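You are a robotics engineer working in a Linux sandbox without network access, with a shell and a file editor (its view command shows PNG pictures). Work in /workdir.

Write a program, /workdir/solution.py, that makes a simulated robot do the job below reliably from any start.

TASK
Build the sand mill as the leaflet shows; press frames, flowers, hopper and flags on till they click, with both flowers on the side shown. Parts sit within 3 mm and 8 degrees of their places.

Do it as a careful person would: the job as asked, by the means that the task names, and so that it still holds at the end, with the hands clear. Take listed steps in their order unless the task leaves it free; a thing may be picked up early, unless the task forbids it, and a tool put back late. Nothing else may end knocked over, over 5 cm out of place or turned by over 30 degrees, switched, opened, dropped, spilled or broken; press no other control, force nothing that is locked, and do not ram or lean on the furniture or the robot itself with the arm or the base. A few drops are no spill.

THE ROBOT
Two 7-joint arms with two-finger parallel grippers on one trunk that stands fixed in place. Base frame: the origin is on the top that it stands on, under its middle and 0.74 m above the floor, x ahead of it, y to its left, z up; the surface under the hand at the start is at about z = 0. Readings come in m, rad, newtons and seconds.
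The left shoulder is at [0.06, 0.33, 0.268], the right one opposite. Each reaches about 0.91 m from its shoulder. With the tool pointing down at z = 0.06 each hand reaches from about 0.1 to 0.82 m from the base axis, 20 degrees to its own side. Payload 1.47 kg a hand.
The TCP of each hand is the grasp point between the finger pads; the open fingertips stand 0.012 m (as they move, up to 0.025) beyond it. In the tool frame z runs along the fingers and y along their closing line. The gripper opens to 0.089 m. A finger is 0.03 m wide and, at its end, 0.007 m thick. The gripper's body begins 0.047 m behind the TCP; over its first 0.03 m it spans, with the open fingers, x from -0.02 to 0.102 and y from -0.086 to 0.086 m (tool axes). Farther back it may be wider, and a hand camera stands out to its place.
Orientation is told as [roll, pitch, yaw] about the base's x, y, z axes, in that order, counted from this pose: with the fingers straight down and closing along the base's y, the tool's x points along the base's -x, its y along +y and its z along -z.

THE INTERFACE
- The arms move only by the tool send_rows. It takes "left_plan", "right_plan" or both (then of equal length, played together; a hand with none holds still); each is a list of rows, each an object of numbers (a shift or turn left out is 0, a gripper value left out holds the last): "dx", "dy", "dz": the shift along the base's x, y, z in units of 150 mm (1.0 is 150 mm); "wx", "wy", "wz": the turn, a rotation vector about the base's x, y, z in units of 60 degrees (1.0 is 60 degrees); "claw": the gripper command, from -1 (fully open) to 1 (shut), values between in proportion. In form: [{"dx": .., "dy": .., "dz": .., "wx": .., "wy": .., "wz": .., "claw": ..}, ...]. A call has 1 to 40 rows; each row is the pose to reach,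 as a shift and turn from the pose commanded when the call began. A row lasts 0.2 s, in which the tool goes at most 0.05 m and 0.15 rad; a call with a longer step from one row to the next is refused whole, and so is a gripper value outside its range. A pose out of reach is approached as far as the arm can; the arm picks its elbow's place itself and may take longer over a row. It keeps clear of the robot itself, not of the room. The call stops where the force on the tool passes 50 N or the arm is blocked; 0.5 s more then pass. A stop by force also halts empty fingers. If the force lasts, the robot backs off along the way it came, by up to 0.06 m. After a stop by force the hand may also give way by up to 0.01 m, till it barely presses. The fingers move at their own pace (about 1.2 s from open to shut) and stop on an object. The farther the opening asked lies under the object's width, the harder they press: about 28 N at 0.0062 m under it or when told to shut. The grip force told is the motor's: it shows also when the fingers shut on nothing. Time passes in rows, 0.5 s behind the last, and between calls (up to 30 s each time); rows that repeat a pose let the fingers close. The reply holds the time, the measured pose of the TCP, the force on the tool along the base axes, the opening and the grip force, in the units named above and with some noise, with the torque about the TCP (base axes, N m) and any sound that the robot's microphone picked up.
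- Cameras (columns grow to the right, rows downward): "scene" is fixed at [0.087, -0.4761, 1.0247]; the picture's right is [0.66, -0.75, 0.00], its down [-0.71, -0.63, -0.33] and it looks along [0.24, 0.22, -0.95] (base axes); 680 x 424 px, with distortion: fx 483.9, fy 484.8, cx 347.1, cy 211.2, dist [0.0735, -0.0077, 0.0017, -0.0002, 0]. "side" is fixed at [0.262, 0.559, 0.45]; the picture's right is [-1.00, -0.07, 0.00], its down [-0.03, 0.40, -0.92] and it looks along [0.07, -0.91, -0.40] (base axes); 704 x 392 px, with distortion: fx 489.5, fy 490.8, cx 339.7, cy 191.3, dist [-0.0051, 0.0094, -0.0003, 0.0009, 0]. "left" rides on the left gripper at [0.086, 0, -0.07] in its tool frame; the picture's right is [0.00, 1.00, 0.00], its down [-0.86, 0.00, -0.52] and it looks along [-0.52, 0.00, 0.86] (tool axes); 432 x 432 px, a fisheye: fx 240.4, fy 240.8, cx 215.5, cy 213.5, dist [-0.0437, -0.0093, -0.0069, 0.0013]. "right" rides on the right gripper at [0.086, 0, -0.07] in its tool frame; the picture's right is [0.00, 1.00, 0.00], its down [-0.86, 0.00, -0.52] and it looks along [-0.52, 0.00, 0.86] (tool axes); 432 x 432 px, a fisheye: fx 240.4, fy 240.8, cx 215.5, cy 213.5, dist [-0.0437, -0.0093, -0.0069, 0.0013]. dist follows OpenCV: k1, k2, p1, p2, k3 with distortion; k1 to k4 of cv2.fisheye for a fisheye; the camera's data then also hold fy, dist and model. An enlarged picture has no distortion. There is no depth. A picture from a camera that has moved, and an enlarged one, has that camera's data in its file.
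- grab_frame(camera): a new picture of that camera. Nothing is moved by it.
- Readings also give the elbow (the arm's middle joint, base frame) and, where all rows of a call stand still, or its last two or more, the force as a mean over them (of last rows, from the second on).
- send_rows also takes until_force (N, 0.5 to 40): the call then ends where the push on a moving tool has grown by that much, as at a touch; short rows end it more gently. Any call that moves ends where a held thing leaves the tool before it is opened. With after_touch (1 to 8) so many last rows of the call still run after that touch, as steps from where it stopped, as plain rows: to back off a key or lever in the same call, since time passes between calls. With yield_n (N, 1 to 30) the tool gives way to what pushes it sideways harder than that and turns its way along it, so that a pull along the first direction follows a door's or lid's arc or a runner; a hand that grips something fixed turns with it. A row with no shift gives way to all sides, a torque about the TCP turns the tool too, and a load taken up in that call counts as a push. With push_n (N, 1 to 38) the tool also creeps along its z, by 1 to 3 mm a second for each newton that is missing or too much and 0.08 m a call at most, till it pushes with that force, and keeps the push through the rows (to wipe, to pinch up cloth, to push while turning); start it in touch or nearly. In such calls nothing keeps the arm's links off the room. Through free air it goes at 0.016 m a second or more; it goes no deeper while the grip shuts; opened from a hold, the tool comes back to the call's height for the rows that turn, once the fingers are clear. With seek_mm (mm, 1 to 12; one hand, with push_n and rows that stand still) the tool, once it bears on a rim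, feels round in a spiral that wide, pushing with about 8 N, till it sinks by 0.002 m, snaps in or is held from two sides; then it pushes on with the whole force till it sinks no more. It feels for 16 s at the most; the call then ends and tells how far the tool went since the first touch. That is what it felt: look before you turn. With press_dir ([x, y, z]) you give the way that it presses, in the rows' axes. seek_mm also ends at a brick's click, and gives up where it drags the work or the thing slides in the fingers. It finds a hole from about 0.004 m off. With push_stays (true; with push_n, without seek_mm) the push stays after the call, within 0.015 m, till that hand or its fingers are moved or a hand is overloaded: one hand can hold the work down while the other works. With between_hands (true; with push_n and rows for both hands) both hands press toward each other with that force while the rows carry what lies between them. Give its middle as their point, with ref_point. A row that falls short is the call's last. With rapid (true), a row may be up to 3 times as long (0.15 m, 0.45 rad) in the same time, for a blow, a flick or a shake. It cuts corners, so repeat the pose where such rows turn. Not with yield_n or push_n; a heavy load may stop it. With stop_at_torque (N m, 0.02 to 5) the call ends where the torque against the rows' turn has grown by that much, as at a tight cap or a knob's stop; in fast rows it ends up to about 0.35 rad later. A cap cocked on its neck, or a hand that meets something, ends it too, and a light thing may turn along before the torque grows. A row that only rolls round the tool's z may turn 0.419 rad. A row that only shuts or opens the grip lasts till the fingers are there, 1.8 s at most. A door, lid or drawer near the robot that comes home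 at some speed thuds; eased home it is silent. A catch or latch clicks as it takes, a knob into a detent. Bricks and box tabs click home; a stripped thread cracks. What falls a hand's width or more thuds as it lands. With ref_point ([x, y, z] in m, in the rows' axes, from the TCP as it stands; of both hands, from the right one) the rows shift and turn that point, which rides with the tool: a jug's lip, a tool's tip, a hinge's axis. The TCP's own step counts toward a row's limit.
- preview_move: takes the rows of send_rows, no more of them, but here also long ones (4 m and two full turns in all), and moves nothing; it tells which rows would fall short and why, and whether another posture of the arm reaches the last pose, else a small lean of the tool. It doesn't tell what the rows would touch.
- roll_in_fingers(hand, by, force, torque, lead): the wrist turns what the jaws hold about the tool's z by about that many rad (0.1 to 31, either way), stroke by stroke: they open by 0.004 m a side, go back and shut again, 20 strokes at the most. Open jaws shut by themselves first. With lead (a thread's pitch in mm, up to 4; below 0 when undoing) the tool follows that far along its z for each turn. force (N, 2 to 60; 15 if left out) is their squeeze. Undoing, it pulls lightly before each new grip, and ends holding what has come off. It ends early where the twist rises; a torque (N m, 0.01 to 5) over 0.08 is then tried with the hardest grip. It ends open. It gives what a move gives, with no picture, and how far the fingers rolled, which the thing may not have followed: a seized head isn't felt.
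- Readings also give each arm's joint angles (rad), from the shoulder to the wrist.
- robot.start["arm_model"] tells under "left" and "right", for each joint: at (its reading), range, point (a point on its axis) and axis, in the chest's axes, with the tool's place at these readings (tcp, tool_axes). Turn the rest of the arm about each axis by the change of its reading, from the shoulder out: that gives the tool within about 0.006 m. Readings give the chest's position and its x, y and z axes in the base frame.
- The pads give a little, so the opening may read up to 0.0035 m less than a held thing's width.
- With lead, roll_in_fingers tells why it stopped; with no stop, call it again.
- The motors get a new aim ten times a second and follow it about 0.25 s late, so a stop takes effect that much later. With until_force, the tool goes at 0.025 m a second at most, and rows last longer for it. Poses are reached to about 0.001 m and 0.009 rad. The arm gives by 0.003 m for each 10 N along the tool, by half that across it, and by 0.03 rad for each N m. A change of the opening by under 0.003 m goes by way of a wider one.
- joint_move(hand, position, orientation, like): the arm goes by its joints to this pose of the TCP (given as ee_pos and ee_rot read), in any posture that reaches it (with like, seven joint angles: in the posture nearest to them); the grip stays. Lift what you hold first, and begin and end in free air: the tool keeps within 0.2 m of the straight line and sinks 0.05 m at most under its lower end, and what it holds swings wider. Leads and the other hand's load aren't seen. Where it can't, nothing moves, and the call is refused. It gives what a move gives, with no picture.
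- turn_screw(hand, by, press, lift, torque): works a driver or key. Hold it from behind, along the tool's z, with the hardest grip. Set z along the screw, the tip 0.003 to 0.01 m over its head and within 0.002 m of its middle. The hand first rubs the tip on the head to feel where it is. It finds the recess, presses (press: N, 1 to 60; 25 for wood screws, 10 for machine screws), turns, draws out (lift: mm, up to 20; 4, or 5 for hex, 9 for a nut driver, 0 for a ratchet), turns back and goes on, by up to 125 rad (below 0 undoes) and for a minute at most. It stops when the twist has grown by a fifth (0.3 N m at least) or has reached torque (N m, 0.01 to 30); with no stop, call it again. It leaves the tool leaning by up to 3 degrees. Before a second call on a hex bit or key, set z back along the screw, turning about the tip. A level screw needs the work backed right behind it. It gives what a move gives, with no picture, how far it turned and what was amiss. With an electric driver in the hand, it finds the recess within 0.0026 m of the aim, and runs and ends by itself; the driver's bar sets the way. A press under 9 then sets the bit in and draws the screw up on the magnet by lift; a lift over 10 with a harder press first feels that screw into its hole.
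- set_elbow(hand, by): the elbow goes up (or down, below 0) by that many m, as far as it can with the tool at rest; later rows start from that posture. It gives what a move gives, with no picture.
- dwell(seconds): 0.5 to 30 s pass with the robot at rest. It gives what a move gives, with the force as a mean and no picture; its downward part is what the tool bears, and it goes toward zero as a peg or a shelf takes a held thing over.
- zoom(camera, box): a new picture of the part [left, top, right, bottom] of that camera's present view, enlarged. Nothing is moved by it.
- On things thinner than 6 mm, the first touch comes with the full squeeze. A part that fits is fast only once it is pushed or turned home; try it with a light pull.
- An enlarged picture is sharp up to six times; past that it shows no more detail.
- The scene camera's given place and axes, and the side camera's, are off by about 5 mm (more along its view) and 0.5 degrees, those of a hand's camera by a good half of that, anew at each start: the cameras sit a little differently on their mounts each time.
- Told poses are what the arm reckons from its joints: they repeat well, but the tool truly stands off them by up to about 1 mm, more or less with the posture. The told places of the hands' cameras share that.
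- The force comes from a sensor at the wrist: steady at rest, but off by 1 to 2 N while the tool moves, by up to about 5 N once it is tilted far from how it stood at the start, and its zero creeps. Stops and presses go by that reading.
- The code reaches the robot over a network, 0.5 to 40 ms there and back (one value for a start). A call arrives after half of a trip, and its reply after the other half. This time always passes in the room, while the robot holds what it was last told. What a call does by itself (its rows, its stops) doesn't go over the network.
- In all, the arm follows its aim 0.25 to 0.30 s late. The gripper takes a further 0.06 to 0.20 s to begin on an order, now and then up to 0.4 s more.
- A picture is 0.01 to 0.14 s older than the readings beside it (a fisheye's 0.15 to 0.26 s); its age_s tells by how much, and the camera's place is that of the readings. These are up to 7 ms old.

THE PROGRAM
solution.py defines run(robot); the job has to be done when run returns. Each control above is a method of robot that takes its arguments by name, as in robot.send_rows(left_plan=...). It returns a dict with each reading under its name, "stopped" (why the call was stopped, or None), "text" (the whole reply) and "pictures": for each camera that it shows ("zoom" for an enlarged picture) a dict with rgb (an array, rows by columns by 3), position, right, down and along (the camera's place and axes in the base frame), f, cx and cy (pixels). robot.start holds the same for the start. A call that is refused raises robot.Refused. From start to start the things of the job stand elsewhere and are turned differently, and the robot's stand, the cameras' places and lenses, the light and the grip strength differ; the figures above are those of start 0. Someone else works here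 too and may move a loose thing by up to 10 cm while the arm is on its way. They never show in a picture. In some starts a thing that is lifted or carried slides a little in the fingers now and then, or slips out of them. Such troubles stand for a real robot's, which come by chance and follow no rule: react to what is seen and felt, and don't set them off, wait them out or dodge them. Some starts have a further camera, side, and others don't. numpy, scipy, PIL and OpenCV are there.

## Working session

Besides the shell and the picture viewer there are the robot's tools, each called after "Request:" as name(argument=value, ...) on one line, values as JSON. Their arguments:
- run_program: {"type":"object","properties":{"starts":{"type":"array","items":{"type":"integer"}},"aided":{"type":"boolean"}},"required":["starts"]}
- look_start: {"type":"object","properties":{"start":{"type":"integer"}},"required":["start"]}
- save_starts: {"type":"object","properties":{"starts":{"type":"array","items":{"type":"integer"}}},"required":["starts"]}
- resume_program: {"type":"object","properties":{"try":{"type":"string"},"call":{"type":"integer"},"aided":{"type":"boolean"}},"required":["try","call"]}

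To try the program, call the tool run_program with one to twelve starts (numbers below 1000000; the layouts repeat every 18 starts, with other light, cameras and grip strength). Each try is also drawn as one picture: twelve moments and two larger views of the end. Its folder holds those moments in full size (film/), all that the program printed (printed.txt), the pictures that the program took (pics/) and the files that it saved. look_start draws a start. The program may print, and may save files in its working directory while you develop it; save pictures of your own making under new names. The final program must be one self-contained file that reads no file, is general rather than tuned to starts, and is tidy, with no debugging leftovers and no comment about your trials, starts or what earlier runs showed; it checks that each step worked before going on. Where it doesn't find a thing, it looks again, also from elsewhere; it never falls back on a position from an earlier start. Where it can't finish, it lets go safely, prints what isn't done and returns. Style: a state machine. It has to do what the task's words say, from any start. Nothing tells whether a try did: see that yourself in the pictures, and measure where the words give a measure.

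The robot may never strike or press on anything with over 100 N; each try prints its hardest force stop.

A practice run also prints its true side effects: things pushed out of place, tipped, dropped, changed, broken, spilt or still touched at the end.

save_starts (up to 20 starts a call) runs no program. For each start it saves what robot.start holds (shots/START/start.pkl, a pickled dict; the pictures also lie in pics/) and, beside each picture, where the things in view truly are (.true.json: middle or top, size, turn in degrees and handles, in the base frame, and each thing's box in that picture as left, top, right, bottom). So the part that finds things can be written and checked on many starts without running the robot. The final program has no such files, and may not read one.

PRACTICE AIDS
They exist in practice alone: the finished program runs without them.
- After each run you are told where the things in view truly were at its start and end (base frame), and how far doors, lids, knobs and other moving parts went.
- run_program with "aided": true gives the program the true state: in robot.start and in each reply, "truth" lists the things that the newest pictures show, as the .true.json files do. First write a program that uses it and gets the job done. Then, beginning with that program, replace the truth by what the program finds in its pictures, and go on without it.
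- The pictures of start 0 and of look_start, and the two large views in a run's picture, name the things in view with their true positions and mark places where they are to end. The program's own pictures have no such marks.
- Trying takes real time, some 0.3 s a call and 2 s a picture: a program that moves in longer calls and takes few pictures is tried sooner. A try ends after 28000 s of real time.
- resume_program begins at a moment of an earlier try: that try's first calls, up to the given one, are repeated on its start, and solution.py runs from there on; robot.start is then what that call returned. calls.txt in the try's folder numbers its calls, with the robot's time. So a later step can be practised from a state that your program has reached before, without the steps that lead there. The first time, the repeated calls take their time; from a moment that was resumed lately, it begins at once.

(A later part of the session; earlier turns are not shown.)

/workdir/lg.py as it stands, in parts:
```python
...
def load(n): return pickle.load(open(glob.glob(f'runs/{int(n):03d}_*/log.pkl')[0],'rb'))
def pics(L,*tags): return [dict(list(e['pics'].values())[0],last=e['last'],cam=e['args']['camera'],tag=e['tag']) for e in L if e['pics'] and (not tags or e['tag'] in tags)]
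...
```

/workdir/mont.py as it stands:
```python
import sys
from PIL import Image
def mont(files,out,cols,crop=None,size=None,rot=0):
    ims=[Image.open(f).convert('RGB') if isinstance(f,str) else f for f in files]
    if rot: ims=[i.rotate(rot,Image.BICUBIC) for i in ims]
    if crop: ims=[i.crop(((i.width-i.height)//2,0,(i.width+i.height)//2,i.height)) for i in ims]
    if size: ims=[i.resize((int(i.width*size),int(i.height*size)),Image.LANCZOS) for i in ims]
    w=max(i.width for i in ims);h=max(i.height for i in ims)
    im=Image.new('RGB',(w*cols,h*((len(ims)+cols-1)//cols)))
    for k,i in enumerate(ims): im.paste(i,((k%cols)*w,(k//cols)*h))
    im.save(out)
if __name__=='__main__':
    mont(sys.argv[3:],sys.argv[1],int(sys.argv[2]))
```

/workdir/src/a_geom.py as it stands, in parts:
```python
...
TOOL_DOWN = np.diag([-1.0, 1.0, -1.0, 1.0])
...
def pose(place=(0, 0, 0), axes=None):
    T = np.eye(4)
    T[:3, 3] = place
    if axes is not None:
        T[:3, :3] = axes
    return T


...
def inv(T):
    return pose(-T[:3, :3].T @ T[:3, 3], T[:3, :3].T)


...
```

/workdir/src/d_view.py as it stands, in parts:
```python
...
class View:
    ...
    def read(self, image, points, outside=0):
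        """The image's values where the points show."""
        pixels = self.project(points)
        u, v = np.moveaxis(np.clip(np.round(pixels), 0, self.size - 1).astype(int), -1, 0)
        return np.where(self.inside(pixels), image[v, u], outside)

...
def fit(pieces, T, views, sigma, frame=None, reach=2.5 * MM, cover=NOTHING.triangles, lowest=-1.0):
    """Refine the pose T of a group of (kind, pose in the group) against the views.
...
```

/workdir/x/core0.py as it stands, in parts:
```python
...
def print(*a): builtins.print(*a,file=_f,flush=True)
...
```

```bash
cd /workdir && ls shots/1/pics && python3 -c "
import pickle
from mont import mont
from PIL import Image
ims=[Image.fromarray(pickle.load(open(f'shots/{i}/start.pkl','rb'))['pictures']['scene']['rgb']) for i in range(18)]
mont(ims[1:10],'m0.png',3)
mont(ims[10:18],'m1.png',3)
"; cat runs/006*/printed.txt | head; cat runs/006*/out.txt | grep -v '^left\|^chest\|^right_\|^clock' | sed 's/ q \[.*//' | cut -c1-200 | sed -n 1,110p
```

```text
000_left.json
000_left.png
000_left.true.json
000_right.json
000_right.png
000_right.true.json
000_scene.json
000_scene.png
000_scene.true.json
000_side.json
000_side.png
000_side.true.json
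[1] send_rows  1.7s clock 4.4 pics [] stopped None
     [0.2994, 0.5007, 0.3] [-0.002, 0.002, 1.047] F [0.0, -0.2, 0.2] M [0.03, 0.01, 0.0] w 0.0888 0.0
[2] joint_move  1.1s clock 7.2 pics [] stopped None
[3] zoom  0.9s clock 7.2 pics ['zoom'] stopped None
fit base score 0.77 n 970 at [ 350.8  -244.79   -0.37] [  0.26  -0.85 -88.68] moved [ 0.8   0.21 -0.37] [-0.85 -0.27  0.32]
[4] send_rows  1.6s clock 11.1 pics [] stopped None
     [0.3948, 0.0396, 0.1402] [0.004, 0.003, -3.14] F [0.2, -0.1, 0.1] M [0.02, 0.03, 0.0] w 0.0352 0.0
[5] zoom  0.7s clock 11.1 pics ['zoom'] stopped None
fit blue frame score 0.85 n 226 at [395.18  39.82  17.26] [-0.22 -0.04 -0.15] moved [ 0.18 -0.18  0.26] [-0.22 -0.04 -0.15]
[6] send_rows  0.5s clock 12.3 pics [] stopped None
     [0.3957, 0.0399, 0.082] [-0.002, -0.005, 3.142] F [0.0, -0.2, 0.0] M [0.02, 0.01, 0.0] w 0.0352 0.1
[7] send_rows  1.2s clock 13.8 pics [] stopped None
right joints allow a turn about the tool's z of: [2.269, -4.538]
     [0.3957, 0.0399, 0.0819] [-0.002, -0.005, 3.142] F [0.0, 0.0, 0.0] M [0.01, 0.0, 0.0] w 0.008 27.9
[8] send_rows  1.4s clock 15.6 pics [] stopped None
     [0.3951, 0.0395, 0.1025] [0.005, 0.002, 3.141] F [0.1, -0.1, -0.4] M [0.02, 0.01, 0.0] w 0.008 28.0
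[9] send_rows  1.2s clock 17.1 pics [] stopped None
     [0.3949, 0.0397, 0.2123] [-0.006, 0.0, -3.14] F [-0.1, 0.0, -0.2] M [0.0, -0.02, 0.0] w 0.008 27.4
[10] send_rows  2.7s clock 20.5 pics [] stopped None
     [0.3502, -0.2132, 0.0994] [0.01, 0.002, -3.122] F [-0.1, 0.1, -0.3] M [-0.02, -0.01, 0.0] w 0.008 27.8
[11] zoom  1.0s clock 20.5 pics ['zoom'] stopped None
fit blue frame score 0.81 n 201 at [ 351.02 -213.77   34.9 ] [-0.94 -1.16  1.03] moved [0.83 0.32 0.11] [ 0.14 -0.65  0.1 ]
H [ 0.64 -0.09 64.54]
fit base score 0.76 n 814 at [ 349.88 -245.4    -1.11] [  0.17  -0.98 -88.63] moved [-0.92 -0.61 -0.75] [-0.13  0.08  0.05]
[12] send_rows  0.8s clock 21.7 pics [] stopped None
     [0.3494, -0.2145, 0.0933] [0.015, -0.016, -3.113] F [0.0, 0.4, -0.2] M [-0.05, 0.0, 0.0] w 0.008 28.6
[13] zoom  0.8s clock 21.7 pics ['zoom'] stopped None
fit blue frame score 0.78 n 201 at [ 349.99 -214.87   28.73] [-1.04 -0.53  1.59] moved [1.26 0.25 0.28] [ 0.14 -0.45  0.05]
H [ 1.91 -0.3  64.23]
fit base score 0.77 n 814 at [ 349.09 -244.79   -1.17] [ 1.000e-02 -1.120e+00 -8.865e+01] moved [-0.79  0.61 -0.06] [-0.15  0.16 -0.02]
[14] send_rows  0.8s clock 22.8 pics [] stopped None
     [0.3485, -0.2134, 0.0924] [0.021, -0.024, -3.114] F [0.1, -0.1, -0.2] M [0.01, 0.0, 0.0] w 0.008 28.0
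[15] send_rows  0.8s clock 23.9 pics [] stopped None
    z 11.1 [0.3494, -0.2133, 0.0914] [0.019, -0.026, -3.114] F [-1.0, 0.2, 6.6] M [0.0, 0.19, 0.0] w 0.008 27.7
["right joints allow a turn about the tool's z of: [3.491, -4.189]"]
[16] send_rows  0.9s clock 25.1 pics [] stopped None
    z 10.8 [0.3502, -0.2129, 0.0911] [0.021, -0.025, -3.114] F [0.1, -0.4, 7.9] M [-0.04, 0.19, 0.0] w 0.008 28.0
["right joints allow a turn about the tool's z of: [3.491, -4.189]"]
[17] send_rows  1.0s clock 26.2 pics [] stopped None
    z 10.6 [0.3506, -0.2127, 0.0909] [0.021, -0.026, -3.115] F [-0.6, -0.8, 12.0] M [-0.11, 0.3, 0.0] w 0.008 27.5
["right joints allow a turn about the tool's z of: [3.491, -4.189]"]
[18] send_rows  1.3s clock 27.4 pics [] stopped None
    z 10.2 [0.3515, -0.2129, 0.0905] [0.019, -0.024, -3.117] F [-0.6, -0.7, 14.2] M [-0.08, 0.34, -0.05] w 0.008 27.9
["right joints allow a turn about the tool's z of: [3.491, -4.189]"]
[19] send_rows  0.9s clock 28.5 pics [] stopped None
    z 9.6 [0.3523, -0.2131, 0.0899] [0.019, -0.023, -3.116] F [0.7, -0.6, 14.4] M [-0.09, 0.28, -0.03] w 0.008 28.1
["right joints allow a turn about the tool's z of: [3.491, -4.189]"]
[20] send_rows  0.9s clock 29.7 pics [] stopped None
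    z 9.5 [0.3523, -0.2131, 0.0898] [0.019, -0.021, -3.115] F [1.1, -0.8, 15.1] M [-0.11, 0.27, -0.02] w 0.008 27.6
["right joints allow a turn about the tool's z of: [3.491, -4.189]"]
[21] send_rows  0.9s clock 30.8 pics [] stopped None
    z 8.7 [0.3535, -0.2131, 0.089] [0.014, -0.021, -3.119] F [1.7, -1.7, 16.2] M [-0.17, 0.26, -0.01] w 0.008 27.9
["right joints allow a turn about the tool's z of: [3.491, -4.189]"]
[22] send_rows  0.8s clock 32.0 pics [] stopped None
    z 8.5 [0.3536, -0.2127, 0.0888] [0.016, -0.021, -3.119] F [1.9, -2.3, 16.9] M [-0.2, 0.26, -0.02] w 0.008 28.3
["right joints allow a turn about the tool's z of: [3.491, -4.189]"]
[23] send_rows  1.2s clock 33.1 pics [] stopped None
    z 8.1 [0.3541, -0.2127, 0.0884] [0.014, -0.019, -3.119] F [2.7, -2.0, 17.8] M [-0.2, 0.22, -0.01] w 0.008 27.9
["right joints allow a turn about the tool's z of: [3.491, -4.189]"]
[24] send_rows  0.9s clock 34.3 pics [] stopped None
    z 7.1 [0.3551, -0.2127, 0.0873] [0.014, -0.015, -3.119] F [3.4, -2.0, 18.0] M [-0.23, 0.2, 0.0] w 0.008 27.7
["right joints allow a turn about the tool's z of: [3.491, -4.189]"]
[25] send_rows  0.9s clock 35.4 pics [] stopped None
    z 6.8 [0.3552, -0.2124, 0.087] [0.014, -0.014, -3.119] F [4.1, -2.7, 18.8] M [-0.21, 0.2, 0.01] w 0.008 28.1
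["right joints allow a turn about the tool's z of: [3.491, -4.189]"]
[26] send_rows  0.9s clock 36.5 pics [] stopped None
    z 6.4 [0.3553, -0.2125, 0.0866] [0.014, -0.014, -3.119] F [4.3, -2.4, 18.7] M [-0.27, 0.22, 0.01] w 0.008 27.9
["right joints allow a turn about the tool's z of: [3.491, -4.189]"]
[27] send_rows  0.8s clock 37.7 pics [] stopped None
    z 5.3 [0.3564, -0.2126, 0.0855] [0.012, -0.012, -3.117] F [5.1, -1.7, 18.1] M [-0.15, 0.18, 0.01] w 0.008 28.1
["right joints allow a turn about the tool's z of: [3.491, -4.189]"]
[28] send_rows  1.2s clock 38.9 pics [] stopped None
    z 4.4 [0.3566, -0.2125, 0.0846] [0.012, -0.011, -3.117] F [5.6, -1.5, 19.0] M [-0.15, 0.14, 0.02] w 0.008 27.3
["right joints allow a turn about the tool's z of: [3.491, -4.189]"]
[29] zoom  0.8s clock 38.9 pics ['zoom'] stopped None
fit blue frame score 0.57 n 202 at [ 358.27 -212.6    20.99] [-0.91  0.28  1.32] moved [0.5  0.05 0.82] [-0.11  1.11  0.02]
[30] send_rows  1.3s clock 41.0 pics [] stopped None
right joints allow a turn about the tool's z of: [3.491, -3.491]
     [0.3567, -0.2126, 0.0846] [0.012, -0.012, -3.119] F [0.0, 0.0, 0.0] M [0.0, -0.01, 0.0] w 0.0352 0.0
[31] send_rows  0.7s clock 42.4 pics [] stopped None
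     [0.3478, -0.2134, 0.1336] [0.016, -0.026, -3.119] F [0.1, 0.0, -0.1] M [0.01, 0.01, -0.01] w 0.0352 0.0
[32] zoom  0.7s clock 42.4 pics ['zoom'] stopped None
fit blue frame score 0.78 n 228 at [ 348.01 -214.06   18.56] [-0.25  0.14  1.84] moved [-0.36  0.43  4.33] [0.87 0.17 0.48]
[33] send_rows  1.2s clock 45.6 pics [] stopped None
     [0.3952, -0.0599, 0.1402] [0.0, 0.004, -3.135] F [0.1, 0.1, 0.0] M [-0.01, 0.01, 0.0] w 0.0352 0.1
[34] zoom  0.9s clock 45.6 pics ['zoom'] stopped None
fit blue frame score 0.86 n 226 at [395.35 -59.94  17.29] [-0.18 -0.17 -0.19] moved [0.35 0.06 0.29] [-0.18 -0.17 -0.19]
[35] send_rows  0.5s clock 46.8 pics [] stopped None
     [0.3954, -0.0604, 0.082] [0.002, -0.002, 3.138] F [0.1, 0.2, 0.0] M [-0.02, 0.01, 0.01] w 0.0352 0.0
[36] send_rows  1.0s clock 48.4 pics [] stopped None
right joints allow a turn about the tool's z of: [2.269, -3.84]
     [0.3954, -0.0604, 0.082] [0.002, -0.002, 3.138] F [0.3, 0.0, 0.1] M [0.01, 0.04, 0.0] w 0.008 28.1
[37] send_rows  1.2s clock 50.1 pics [] stopped None
     [0.3961, -0.0599, 0.1018] [0.002, -0.002, 3.138] F [-0.1, 0.2, -0.4] M [-0.03, -0.02, 0.0] w 0.008 28.2
[38] send_rows  1.1s clock 51.7 pics [] stopped None
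     [0.3947, -0.0599, 0.2133] [0.0, 0.004, 3.14] F [-0.2, 0.1, -0.4] M [0.0, -0.03, 0.0] w 0.008 27.8
[39] send_rows  2.6s clock 54.8 pics [] stopped None
     [0.3496, -0.2742, 0.0996] [0.017, -0.009, -3.116] F [-0.1, 0.3, -0.2] M [-0.04, -0.02, 0.01] w 0.008 28.2
[40] zoom  0.7s clock 54.8 pics ['zoom'] stopped None
fit blue frame score 0.76 n 201 at [ 350.67 -274.79   34.72] [-1.23 -0.56  1.49] moved [ 1.35 -0.29  0.28] [-0.   -0.77 -0.04]
H [ 1.42 -0.25 64.43]
fit base score 0.66 n 826 at [ 3.4840e+02 -2.4433e+02 -3.4000e-01] [  0.13  -0.93 -88.31] moved [-0.69  0.46  0.83] [ 0.2  -0.12  0.33]
[41] send_rows  0.7s clock 55.9 pics [] stopped None
     [0.3492, -0.2732, 0.0941] [0.01, -0.016, -3.107] F [0.0, 0.0, -0.2] M [0.0, 0.0, 0.01] w 0.008 27.6
[42] zoom  0.7s clock 55.9 pics ['zoom'] stopped None
fit blue frame score 0.81 n 201 at [ 349.76 -273.36   29.67] [-0.82 -0.24  1.97] moved [ 0.02  0.02 -0.02] [-0.    0.01 -0.01]
H [ 1.45 -0.27 64.45]
fit base score 0.66 n 806 at [ 348.05 -243.65   -0.45] [  0.17  -0.59 -88.4 ] moved [-0.34  0.68 -0.11] [ 0.34 -0.04 -0.09]
[43] send_rows  0.7s clock 57.0 pics [] stopped None
     [0.3494, -0.2733, 0.0951] [0.01, -0.014, -3.115] F [-0.1, 0.1, -0.2] M [-0.01, -0.01, 0.01] w 0.008 28.0
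```

View /workdir/m0.png

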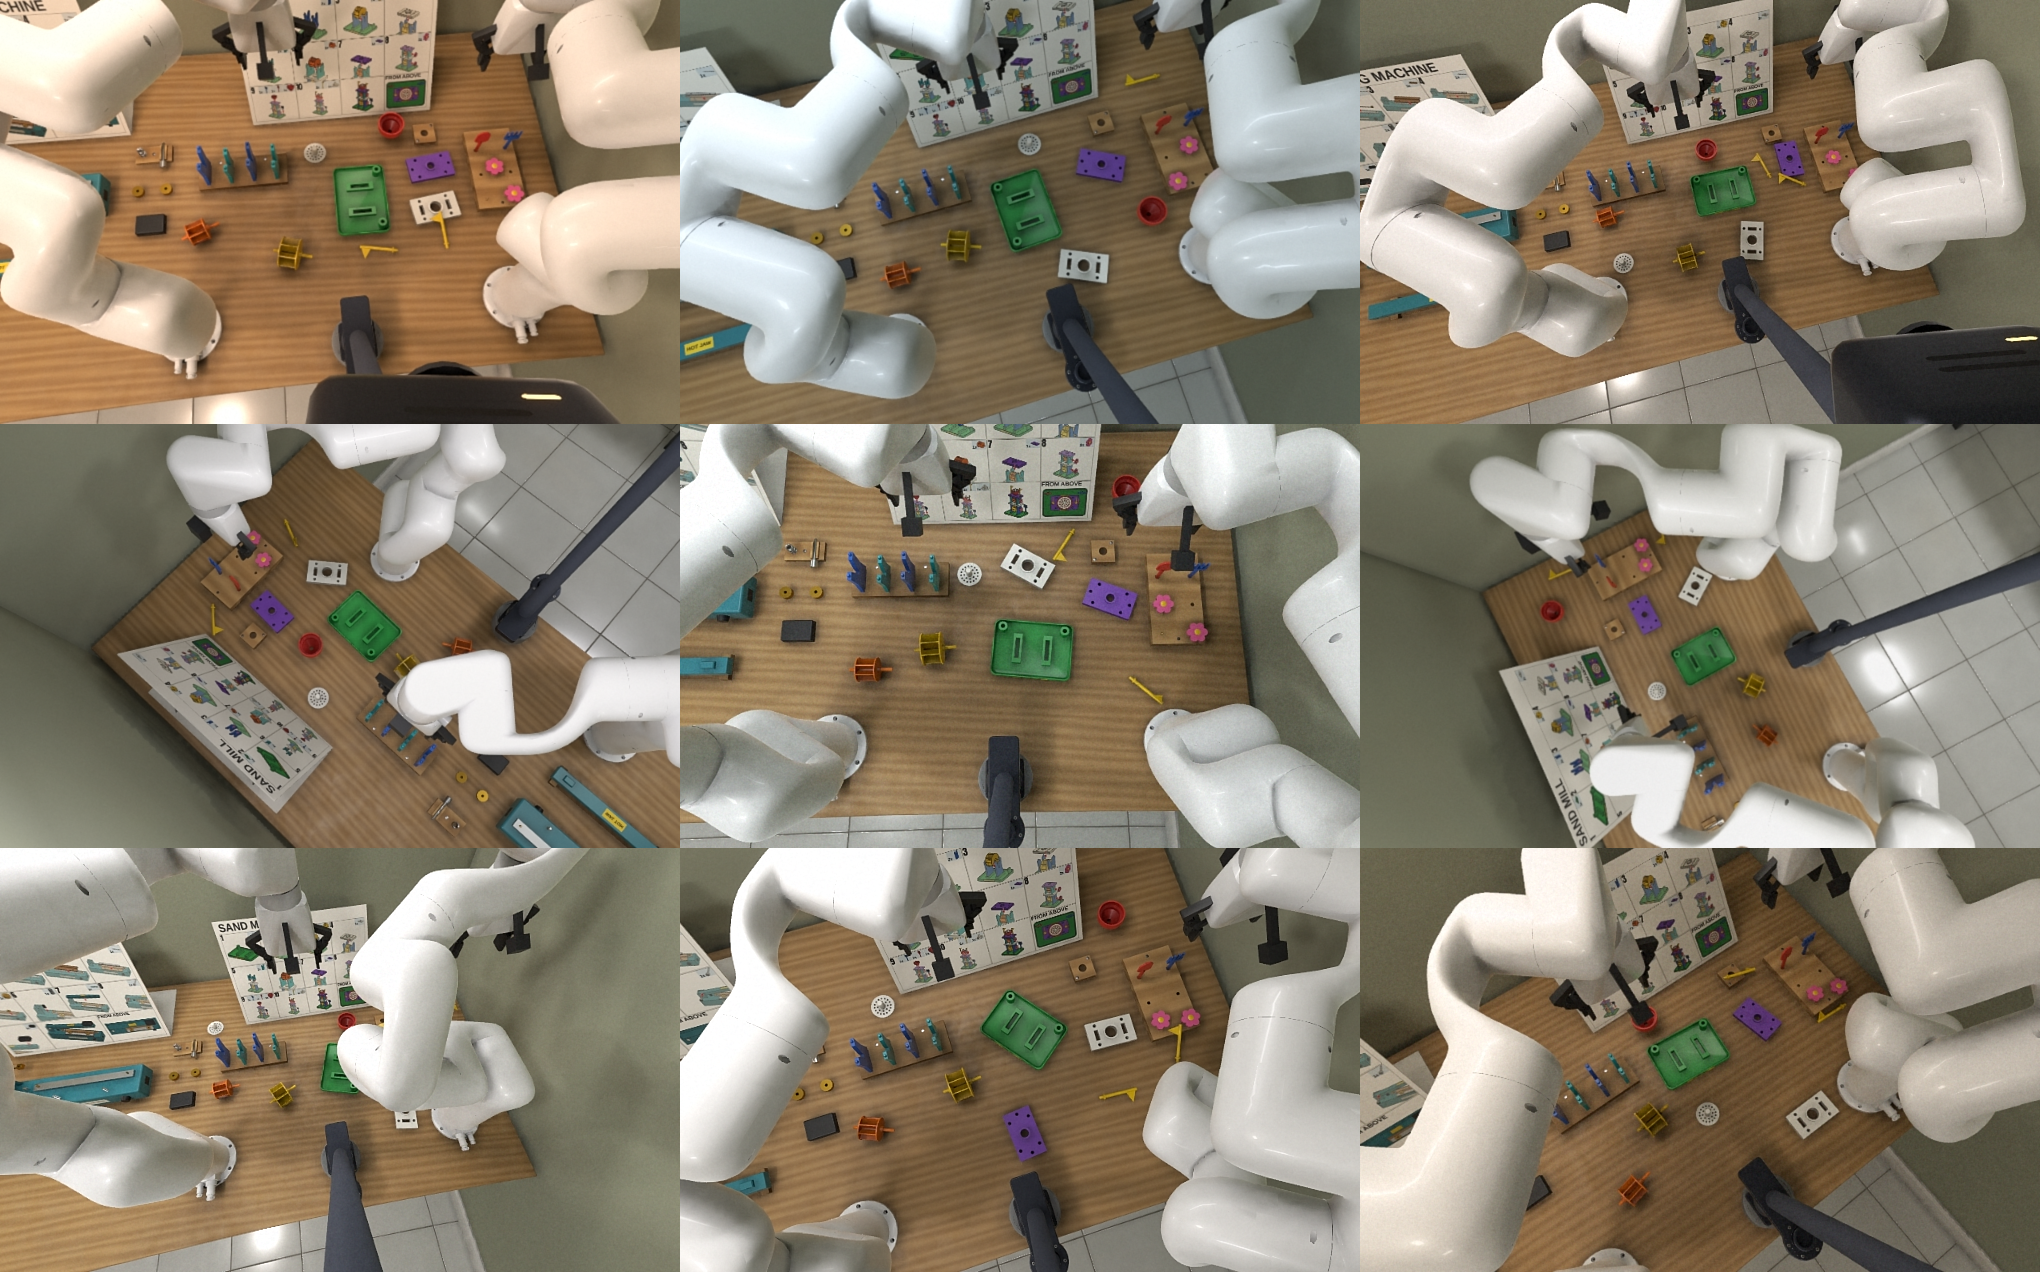

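View /workdir/m1.png

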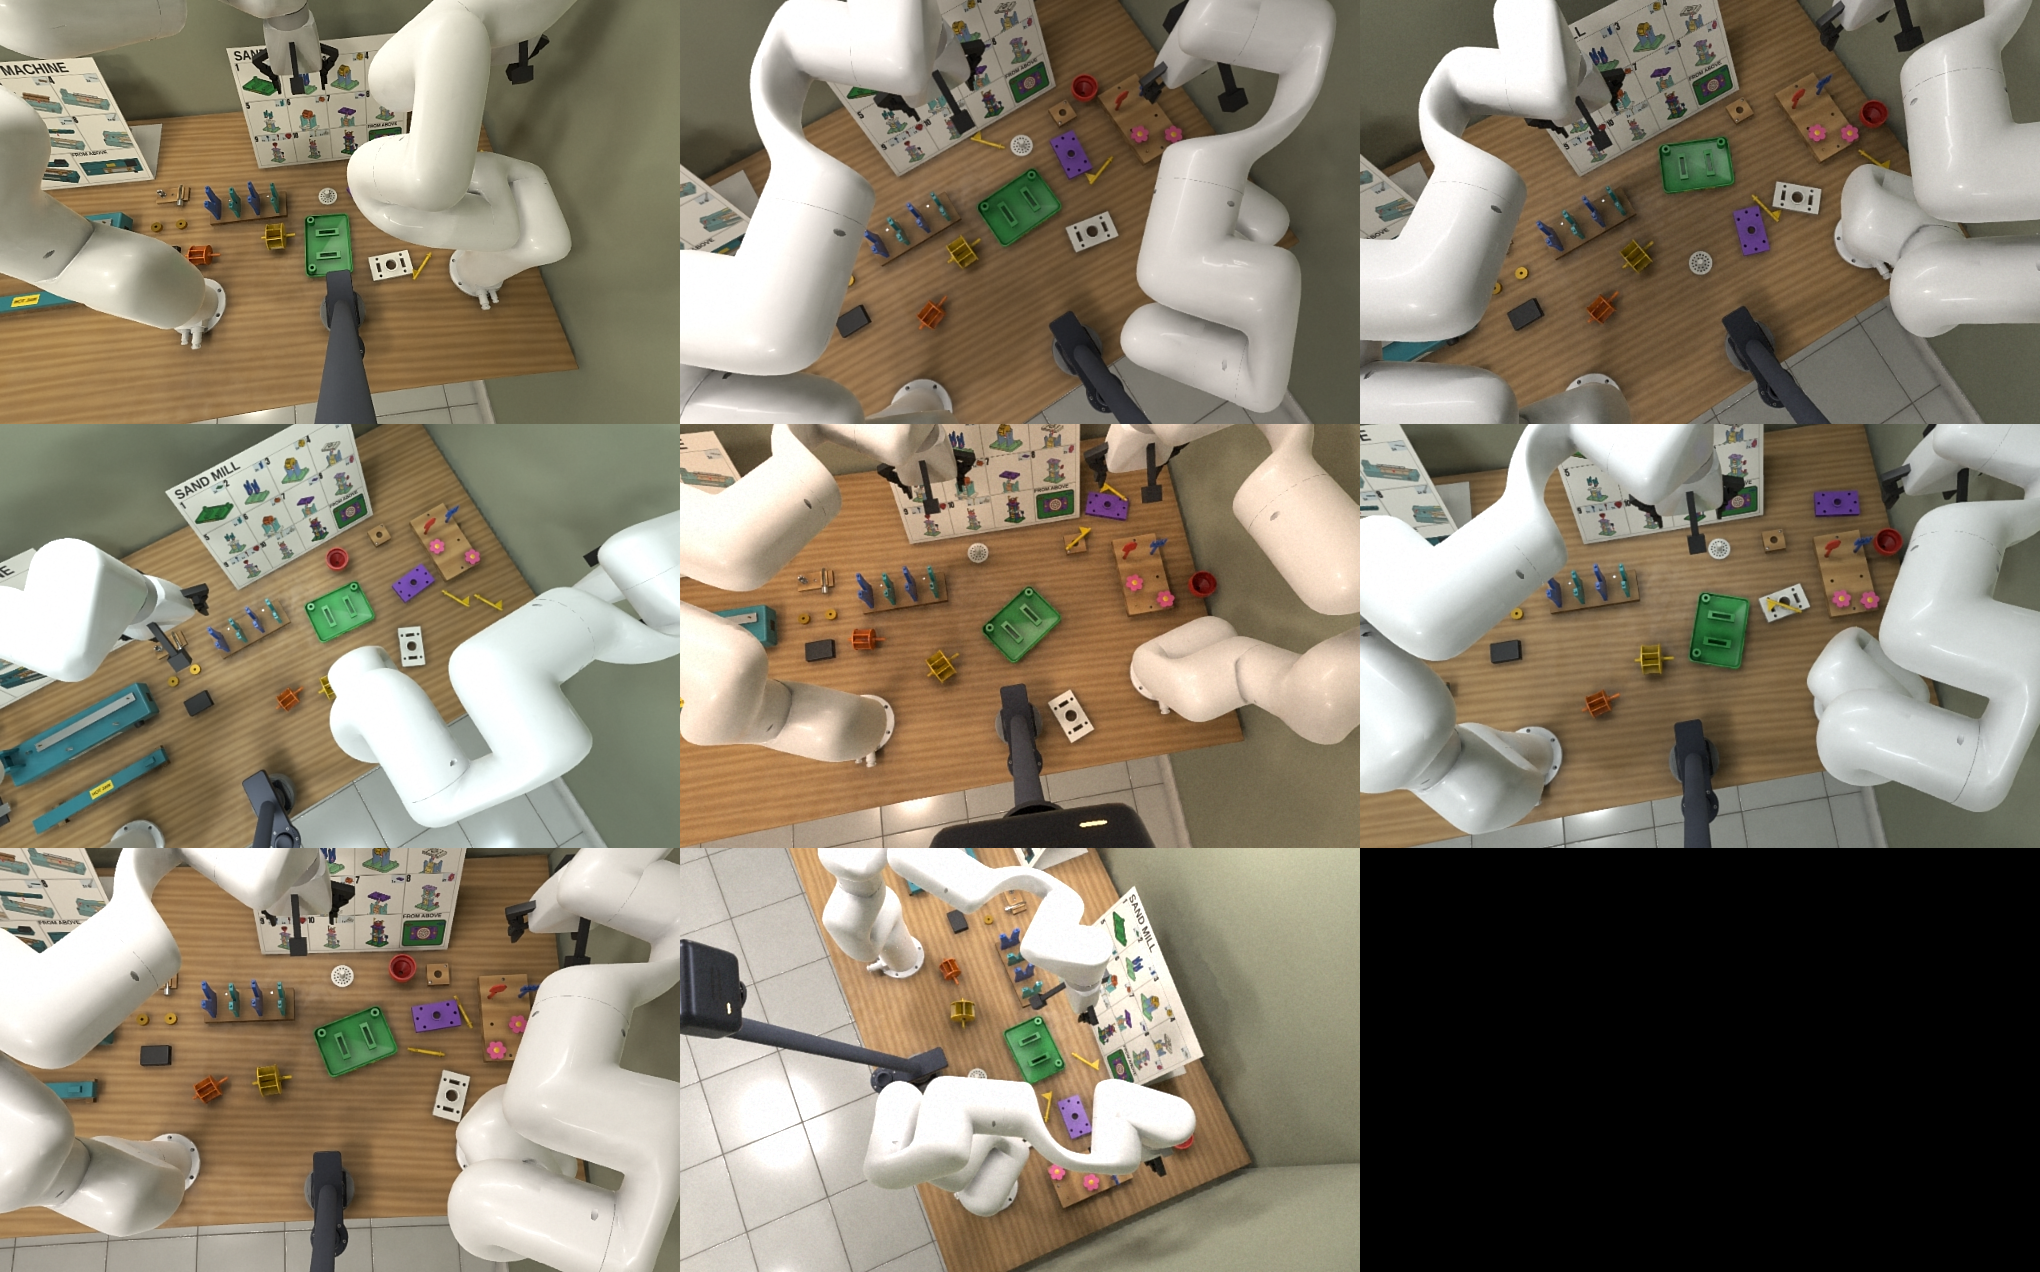

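```bash
cd /workdir
python3 - <<'EOF'
import pickle,numpy as np
exec(open('src/a_geom.py').read())
np.set_printoptions(precision=4,suppress=True,linewidth=200)
for i in range(18):
    s=pickle.load(open(f'shots/{i}/start.pkl','rb'))
    out=[]
    for h in('left','right'):
        T=pose(s[h+'_ee_pos'],Rotation.from_euler('xyz',s[h+'_ee_rot']).as_matrix())@TOOL_DOWN
        p=s['pictures'][h];C=inv(T)@pose(p['position'],np.c_[p['right'],p['down'],p['along']])
        out+=[np.array(s[h+'_ee_pos']).round(2),np.array(s[h+'_joint angles']).round(1)]
    print(i,*out,C[:3,3],C[:3,2].round(3),p['f'],p.get('model'),p['rgb'].shape[:2],'side' in s['pictures'],s['arm_model']['right']['point'][0])
print([k for k in s],[k for k in p])
EOF
```

```text
0 [ 0.46 -0.01  0.32] [ 0.5  0.2  0.2  1.6 -0.   1.4 -2.4] [ 0.07 -0.62  0.26] [-1.5 -0.6 -0.1  2.5 -0.   1.3  1.6] [ 0.0863  0.0004 -0.0698] [-0.517 -0.001  0.856] 240.4 fisheye (432, 432) True [0.06, -0.33, 0.0]
1 [0.49 0.11 0.27] [ 0.4  0.   0.1  1.9 -0.   1.2 -2.7] [ 0.45 -0.33  0.26] [-0.9 -0.4  0.8  2.2  0.3  1.2  2.9] [ 0.0866 -0.0002 -0.0696] [-0.517 -0.     0.856] 240.4 fisheye (432, 432) True [0.06, -0.33, 0.0]
2 [0.46 0.05 0.24] [ 0.5  0.1  0.1  1.9 -0.   1.1 -2.5] [ 0.42 -0.3   0.27] [-1.  -0.6  0.8  2.3  0.5  1.3  2.8] [ 0.0866  0.0004 -0.0699] [-0.519 -0.002  0.855] 240.4 fisheye (432, 432) True [0.06, -0.33, 0.0]
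3 [0.39 0.05 0.28] [ 0.7 -0.2 -0.   2.1 -0.   1.2 -2.4] [ 0.42 -0.32  0.24] [-1.  -0.6  0.9  2.4  0.5  1.3  2.7] [ 0.0857  0.     -0.0702] [-0.516 -0.001  0.856] 240.4 fisheye (432, 432) True [0.06, -0.33, 0.0]
4 [ 0.39 -0.04  0.32] [ 0.8  0.1  0.1  1.7 -0.   1.4 -2.3] [ 0.37 -0.53  0.33] [-1.  -0.4  0.3  2.1  0.1  1.4  2.4] [ 0.0867  0.0001 -0.07  ] [-0.517 -0.001  0.856] 240.4 fisheye (432, 432) True [0.06, -0.33, 0.0]
5 [0.45 0.11 0.27] [ 0.6 -0.1 -0.   2.  -0.   1.2 -2.6] [ 0.39 -0.25  0.28] [ 0.3 -0.5 -0.1  2.3 -0.   1.3 -2.9] [ 0.0865 -0.0005 -0.0698] [-0.517 -0.001  0.856] 240.4 fisheye (432, 432) True [0.06, -0.33, 0.0]
6 [ 0.46 -0.01  0.25] [ 0.5  0.2  0.2  1.8 -0.   1.2 -2.4] [ 0.4  -0.43  0.34] [-1.1 -0.5  0.6  2.1  0.3  1.5  2.6] [ 0.0866 -0.0002 -0.0697] [-0.518 -0.001  0.855] 240.4 fisheye (432, 432) True [0.06, -0.33, 0.0]
7 [0.39 0.03 0.32] [ 0.6 -0.1  0.1  1.9  0.   1.3 -2.4] [ 0.34 -0.36  0.35] [-1.5 -1.2  0.7  2.2  0.7  1.9  2.2] [ 0.0864  0.0004 -0.0701] [-0.516 -0.001  0.856] 240.4 fisheye (432, 432) True [0.06, -0.33, 0.0]
8 [0.46 0.01 0.33] [ 0.5  0.1  0.2  1.6 -0.   1.4 -2.5] [ 0.35 -0.41  0.34] [-0.9 -0.7  0.4  2.3  0.3  1.5  2.6] [ 0.086   0.0004 -0.0698] [-0.518  0.     0.856] 240.4 fisheye (432, 432) True [0.06, -0.33, 0.0]
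9 [0.39 0.04 0.33] [ 0.6 -0.1  0.1  1.9  0.   1.4 -2.4] [ 0.39 -0.32  0.32] [-1.  -0.7  0.7  2.2  0.4  1.5  2.7] [ 0.0863 -0.0004 -0.0698] [-0.517  0.     0.856] 240.4 fisheye (432, 432) True [0.06, -0.33, 0.0]
10 [0.46 0.03 0.25] [ 0.4  0.1  0.2  1.9 -0.   1.2 -2.5] [ 0.42 -0.37  0.26] [-1.6 -1.1  1.   2.3  0.8  1.6  2.3] [ 0.0865 -0.0001 -0.0698] [-0.516  0.001  0.857] 240.4 fisheye (432, 432) True [0.06, -0.33, 0.0]
11 [ 0.46 -0.01  0.34] [ 0.4  0.2  0.3  1.5 -0.1  1.5 -2.4] [ 0.3  -0.35  0.31] [-1.2 -1.1  0.6  2.4  0.5  1.7  2.3] [ 0.0866  0.0005 -0.0697] [-0.517  0.     0.856] 240.4 fisheye (432, 432) True [0.06, -0.33, 0.0]
12 [0.49 0.05 0.26] [ 0.2  0.1  0.4  1.8 -0.1  1.2 -2.5] [ 0.36 -0.39  0.33] [-0.9 -0.7  0.5  2.2  0.3  1.5  2.6] [ 0.0862 -0.0002 -0.0699] [-0.516 -0.     0.857] 240.4 fisheye (432, 432) True [0.06, -0.33, 0.0]
13 [ 0.39 -0.07  0.32] [ 0.8  0.1  0.1  1.6 -0.   1.4 -2.2] [ 0.07 -0.73  0.3 ] [-1.5 -0.3 -0.   2.1 -0.   1.3  1.6] [ 0.086   0.0002 -0.0699] [-0.518  0.     0.855] 240.4 fisheye (432, 432) True [0.06, -0.33, 0.0]
14 [0.45 0.08 0.25] [ 0.4 -0.   0.1  2.   0.   1.2 -2.6] [ 0.38 -0.26  0.31] [ 0.3 -0.5 -0.   2.3 -0.   1.4 -2.9] [ 0.0864  0.0001 -0.0699] [-0.517  0.002  0.856] 240.4 fisheye (432, 432) True [0.06, -0.33, 0.0]
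15 [ 0.39 -0.06  0.33] [ 0.8  0.1  0.1  1.6 -0.   1.4 -2.3] [ 0.36 -0.44  0.31] [-0.9 -0.6  0.4  2.3  0.2  1.4  2.6] [ 0.0863 -0.0004 -0.0695] [-0.518 -0.002  0.856] 240.4 fisheye (432, 432) True [0.06, -0.33, 0.0]
16 [0.46 0.02 0.29] [ 0.5  0.1  0.2  1.7 -0.   1.3 -2.5] [ 0.42 -0.37  0.3 ] [-1.  -0.6  0.7  2.2  0.4  1.4  2.7] [ 0.0862  0.0005 -0.0698] [-0.517 -0.     0.856] 240.4 fisheye (432, 432) True [0.06, -0.33, 0.0]
17 [ 0.39 -0.04  0.29] [ 0.8  0.1  0.1  1.8 -0.   1.3 -2.3] [ 0.37 -0.35  0.34] [-0.9 -0.7  0.6  2.2  0.4  1.6  2.7] [ 0.086   0.     -0.0699] [-0.519  0.001  0.855] 240.4 fisheye (432, 432) True [0.06, -0.33, 0.0]
['stopped', 'text', 'clock', 'left_ee_pos', 'left_ee_rot', 'left_wrist_force', 'left_moment', 'left_width', 'left_finger_force', 'left_joint angles', 'left_elbow', 'right_ee_pos', 'right_ee_rot', 'right_wrist_force', 'right_moment', 'right_width', 'right_finger_force', 'right_joint angles', 'right_elbow', 'chest position', 'chest axes', 'pictures', 'arm_model'] ['position', 'right', 'down', 'along', 'f', 'cx', 'cy', 'fy', 'dist', 'model', 'age_s', 'rgb']
```

```bash
cd /workdir && python3 - <<'EOF'
import pickle,numpy as np,lg
exec(open('src/a_geom.py').read())
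np.set_printoptions(precision=5,suppress=True,linewidth=200)
s=pickle.load(open(f'shots/5/start.pkl','rb'));p=s['pictures']['right'];print({k:v for k,v in p.items() if k!='rgb'},s['right_ee_pos'],s['right_ee_rot'])
for p in lg.pics(lg.load(6))[:8]+lg.pics(lg.load(4))[:8]:
    s=p['last'];h=p['cam']
    T=pose(s[h+'_ee_pos'],Rotation.from_euler('xyz',s[h+'_ee_rot']).as_matrix())@TOOL_DOWN
    C=inv(T)@pose(p['position'],np.c_[p['right'],p['down'],p['along']]);print(h,p['position'],C[:3,3],C[:3,2],p.get('model'),p.get('age_s'))
EOF
```

```text
{'position': array([ 0.3017, -0.252 ,  0.3507]), 'right': array([0.0009, 1.    , 0.0009]), 'down': array([ 0.8556, -0.0012,  0.5177]), 'along': array([ 0.5177,  0.0003, -0.8556]), 'f': 240.4, 'cx': 215.5, 'cy': 213.5, 'fy': 240.8, 'dist': array([-0.0437, -0.0093, -0.0069,  0.0013]), 'model': 'fisheye', 'age_s': 0.183} [0.3883, -0.2514, 0.281] [0.002, -0.001, 0.0]
right [ 0.4366 -0.2442  0.1994] [ 0.08656 -0.00059 -0.06957] [-0.51709  0.00152  0.85593] None 0.208
right [0.481  0.0403 0.2103] [ 0.08641 -0.00028 -0.06984] [-0.51658 -0.00004  0.85626] None 0.222
right [ 0.4363 -0.2105  0.1697] [ 0.08628 -0.00031 -0.07013] [-0.51642  0.00226  0.85633] None 0.231
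right [ 0.4365 -0.2105  0.1616] [ 0.08607 -0.00046 -0.0697 ] [-0.51719  0.00119  0.8559 ] None 0.221
right [ 0.4436 -0.2092  0.1535] [ 0.08629 -0.00032 -0.06986] [-0.51693  0.00019  0.856  ] None 0.205
right [ 0.436  -0.2099  0.2013] [ 0.08647 -0.00039 -0.06999] [-0.51679  0.00083  0.85615] None 0.203
right [ 0.4811 -0.0591  0.2102] [ 0.08618 -0.00023 -0.06966] [-0.51764  0.00051  0.85564] None 0.223
right [ 0.4367 -0.2701  0.1684] [ 0.08655 -0.00069 -0.0696 ] [-0.51704  0.00283  0.85596] None 0.222
left [0.3167 0.0256 0.3496] [ 0.08608  0.00045 -0.07007] [-0.5164  -0.00141  0.85634] fisheye 0.193
right [ 0.2759 -0.3334  0.3497] [ 0.08689 -0.00027 -0.06977] [-0.51789 -0.00041  0.85544] fisheye 0.218Traceback (most recent call last):
  File "<stdin>", line 7, in <module>
KeyError: 'scene_ee_pos'
```

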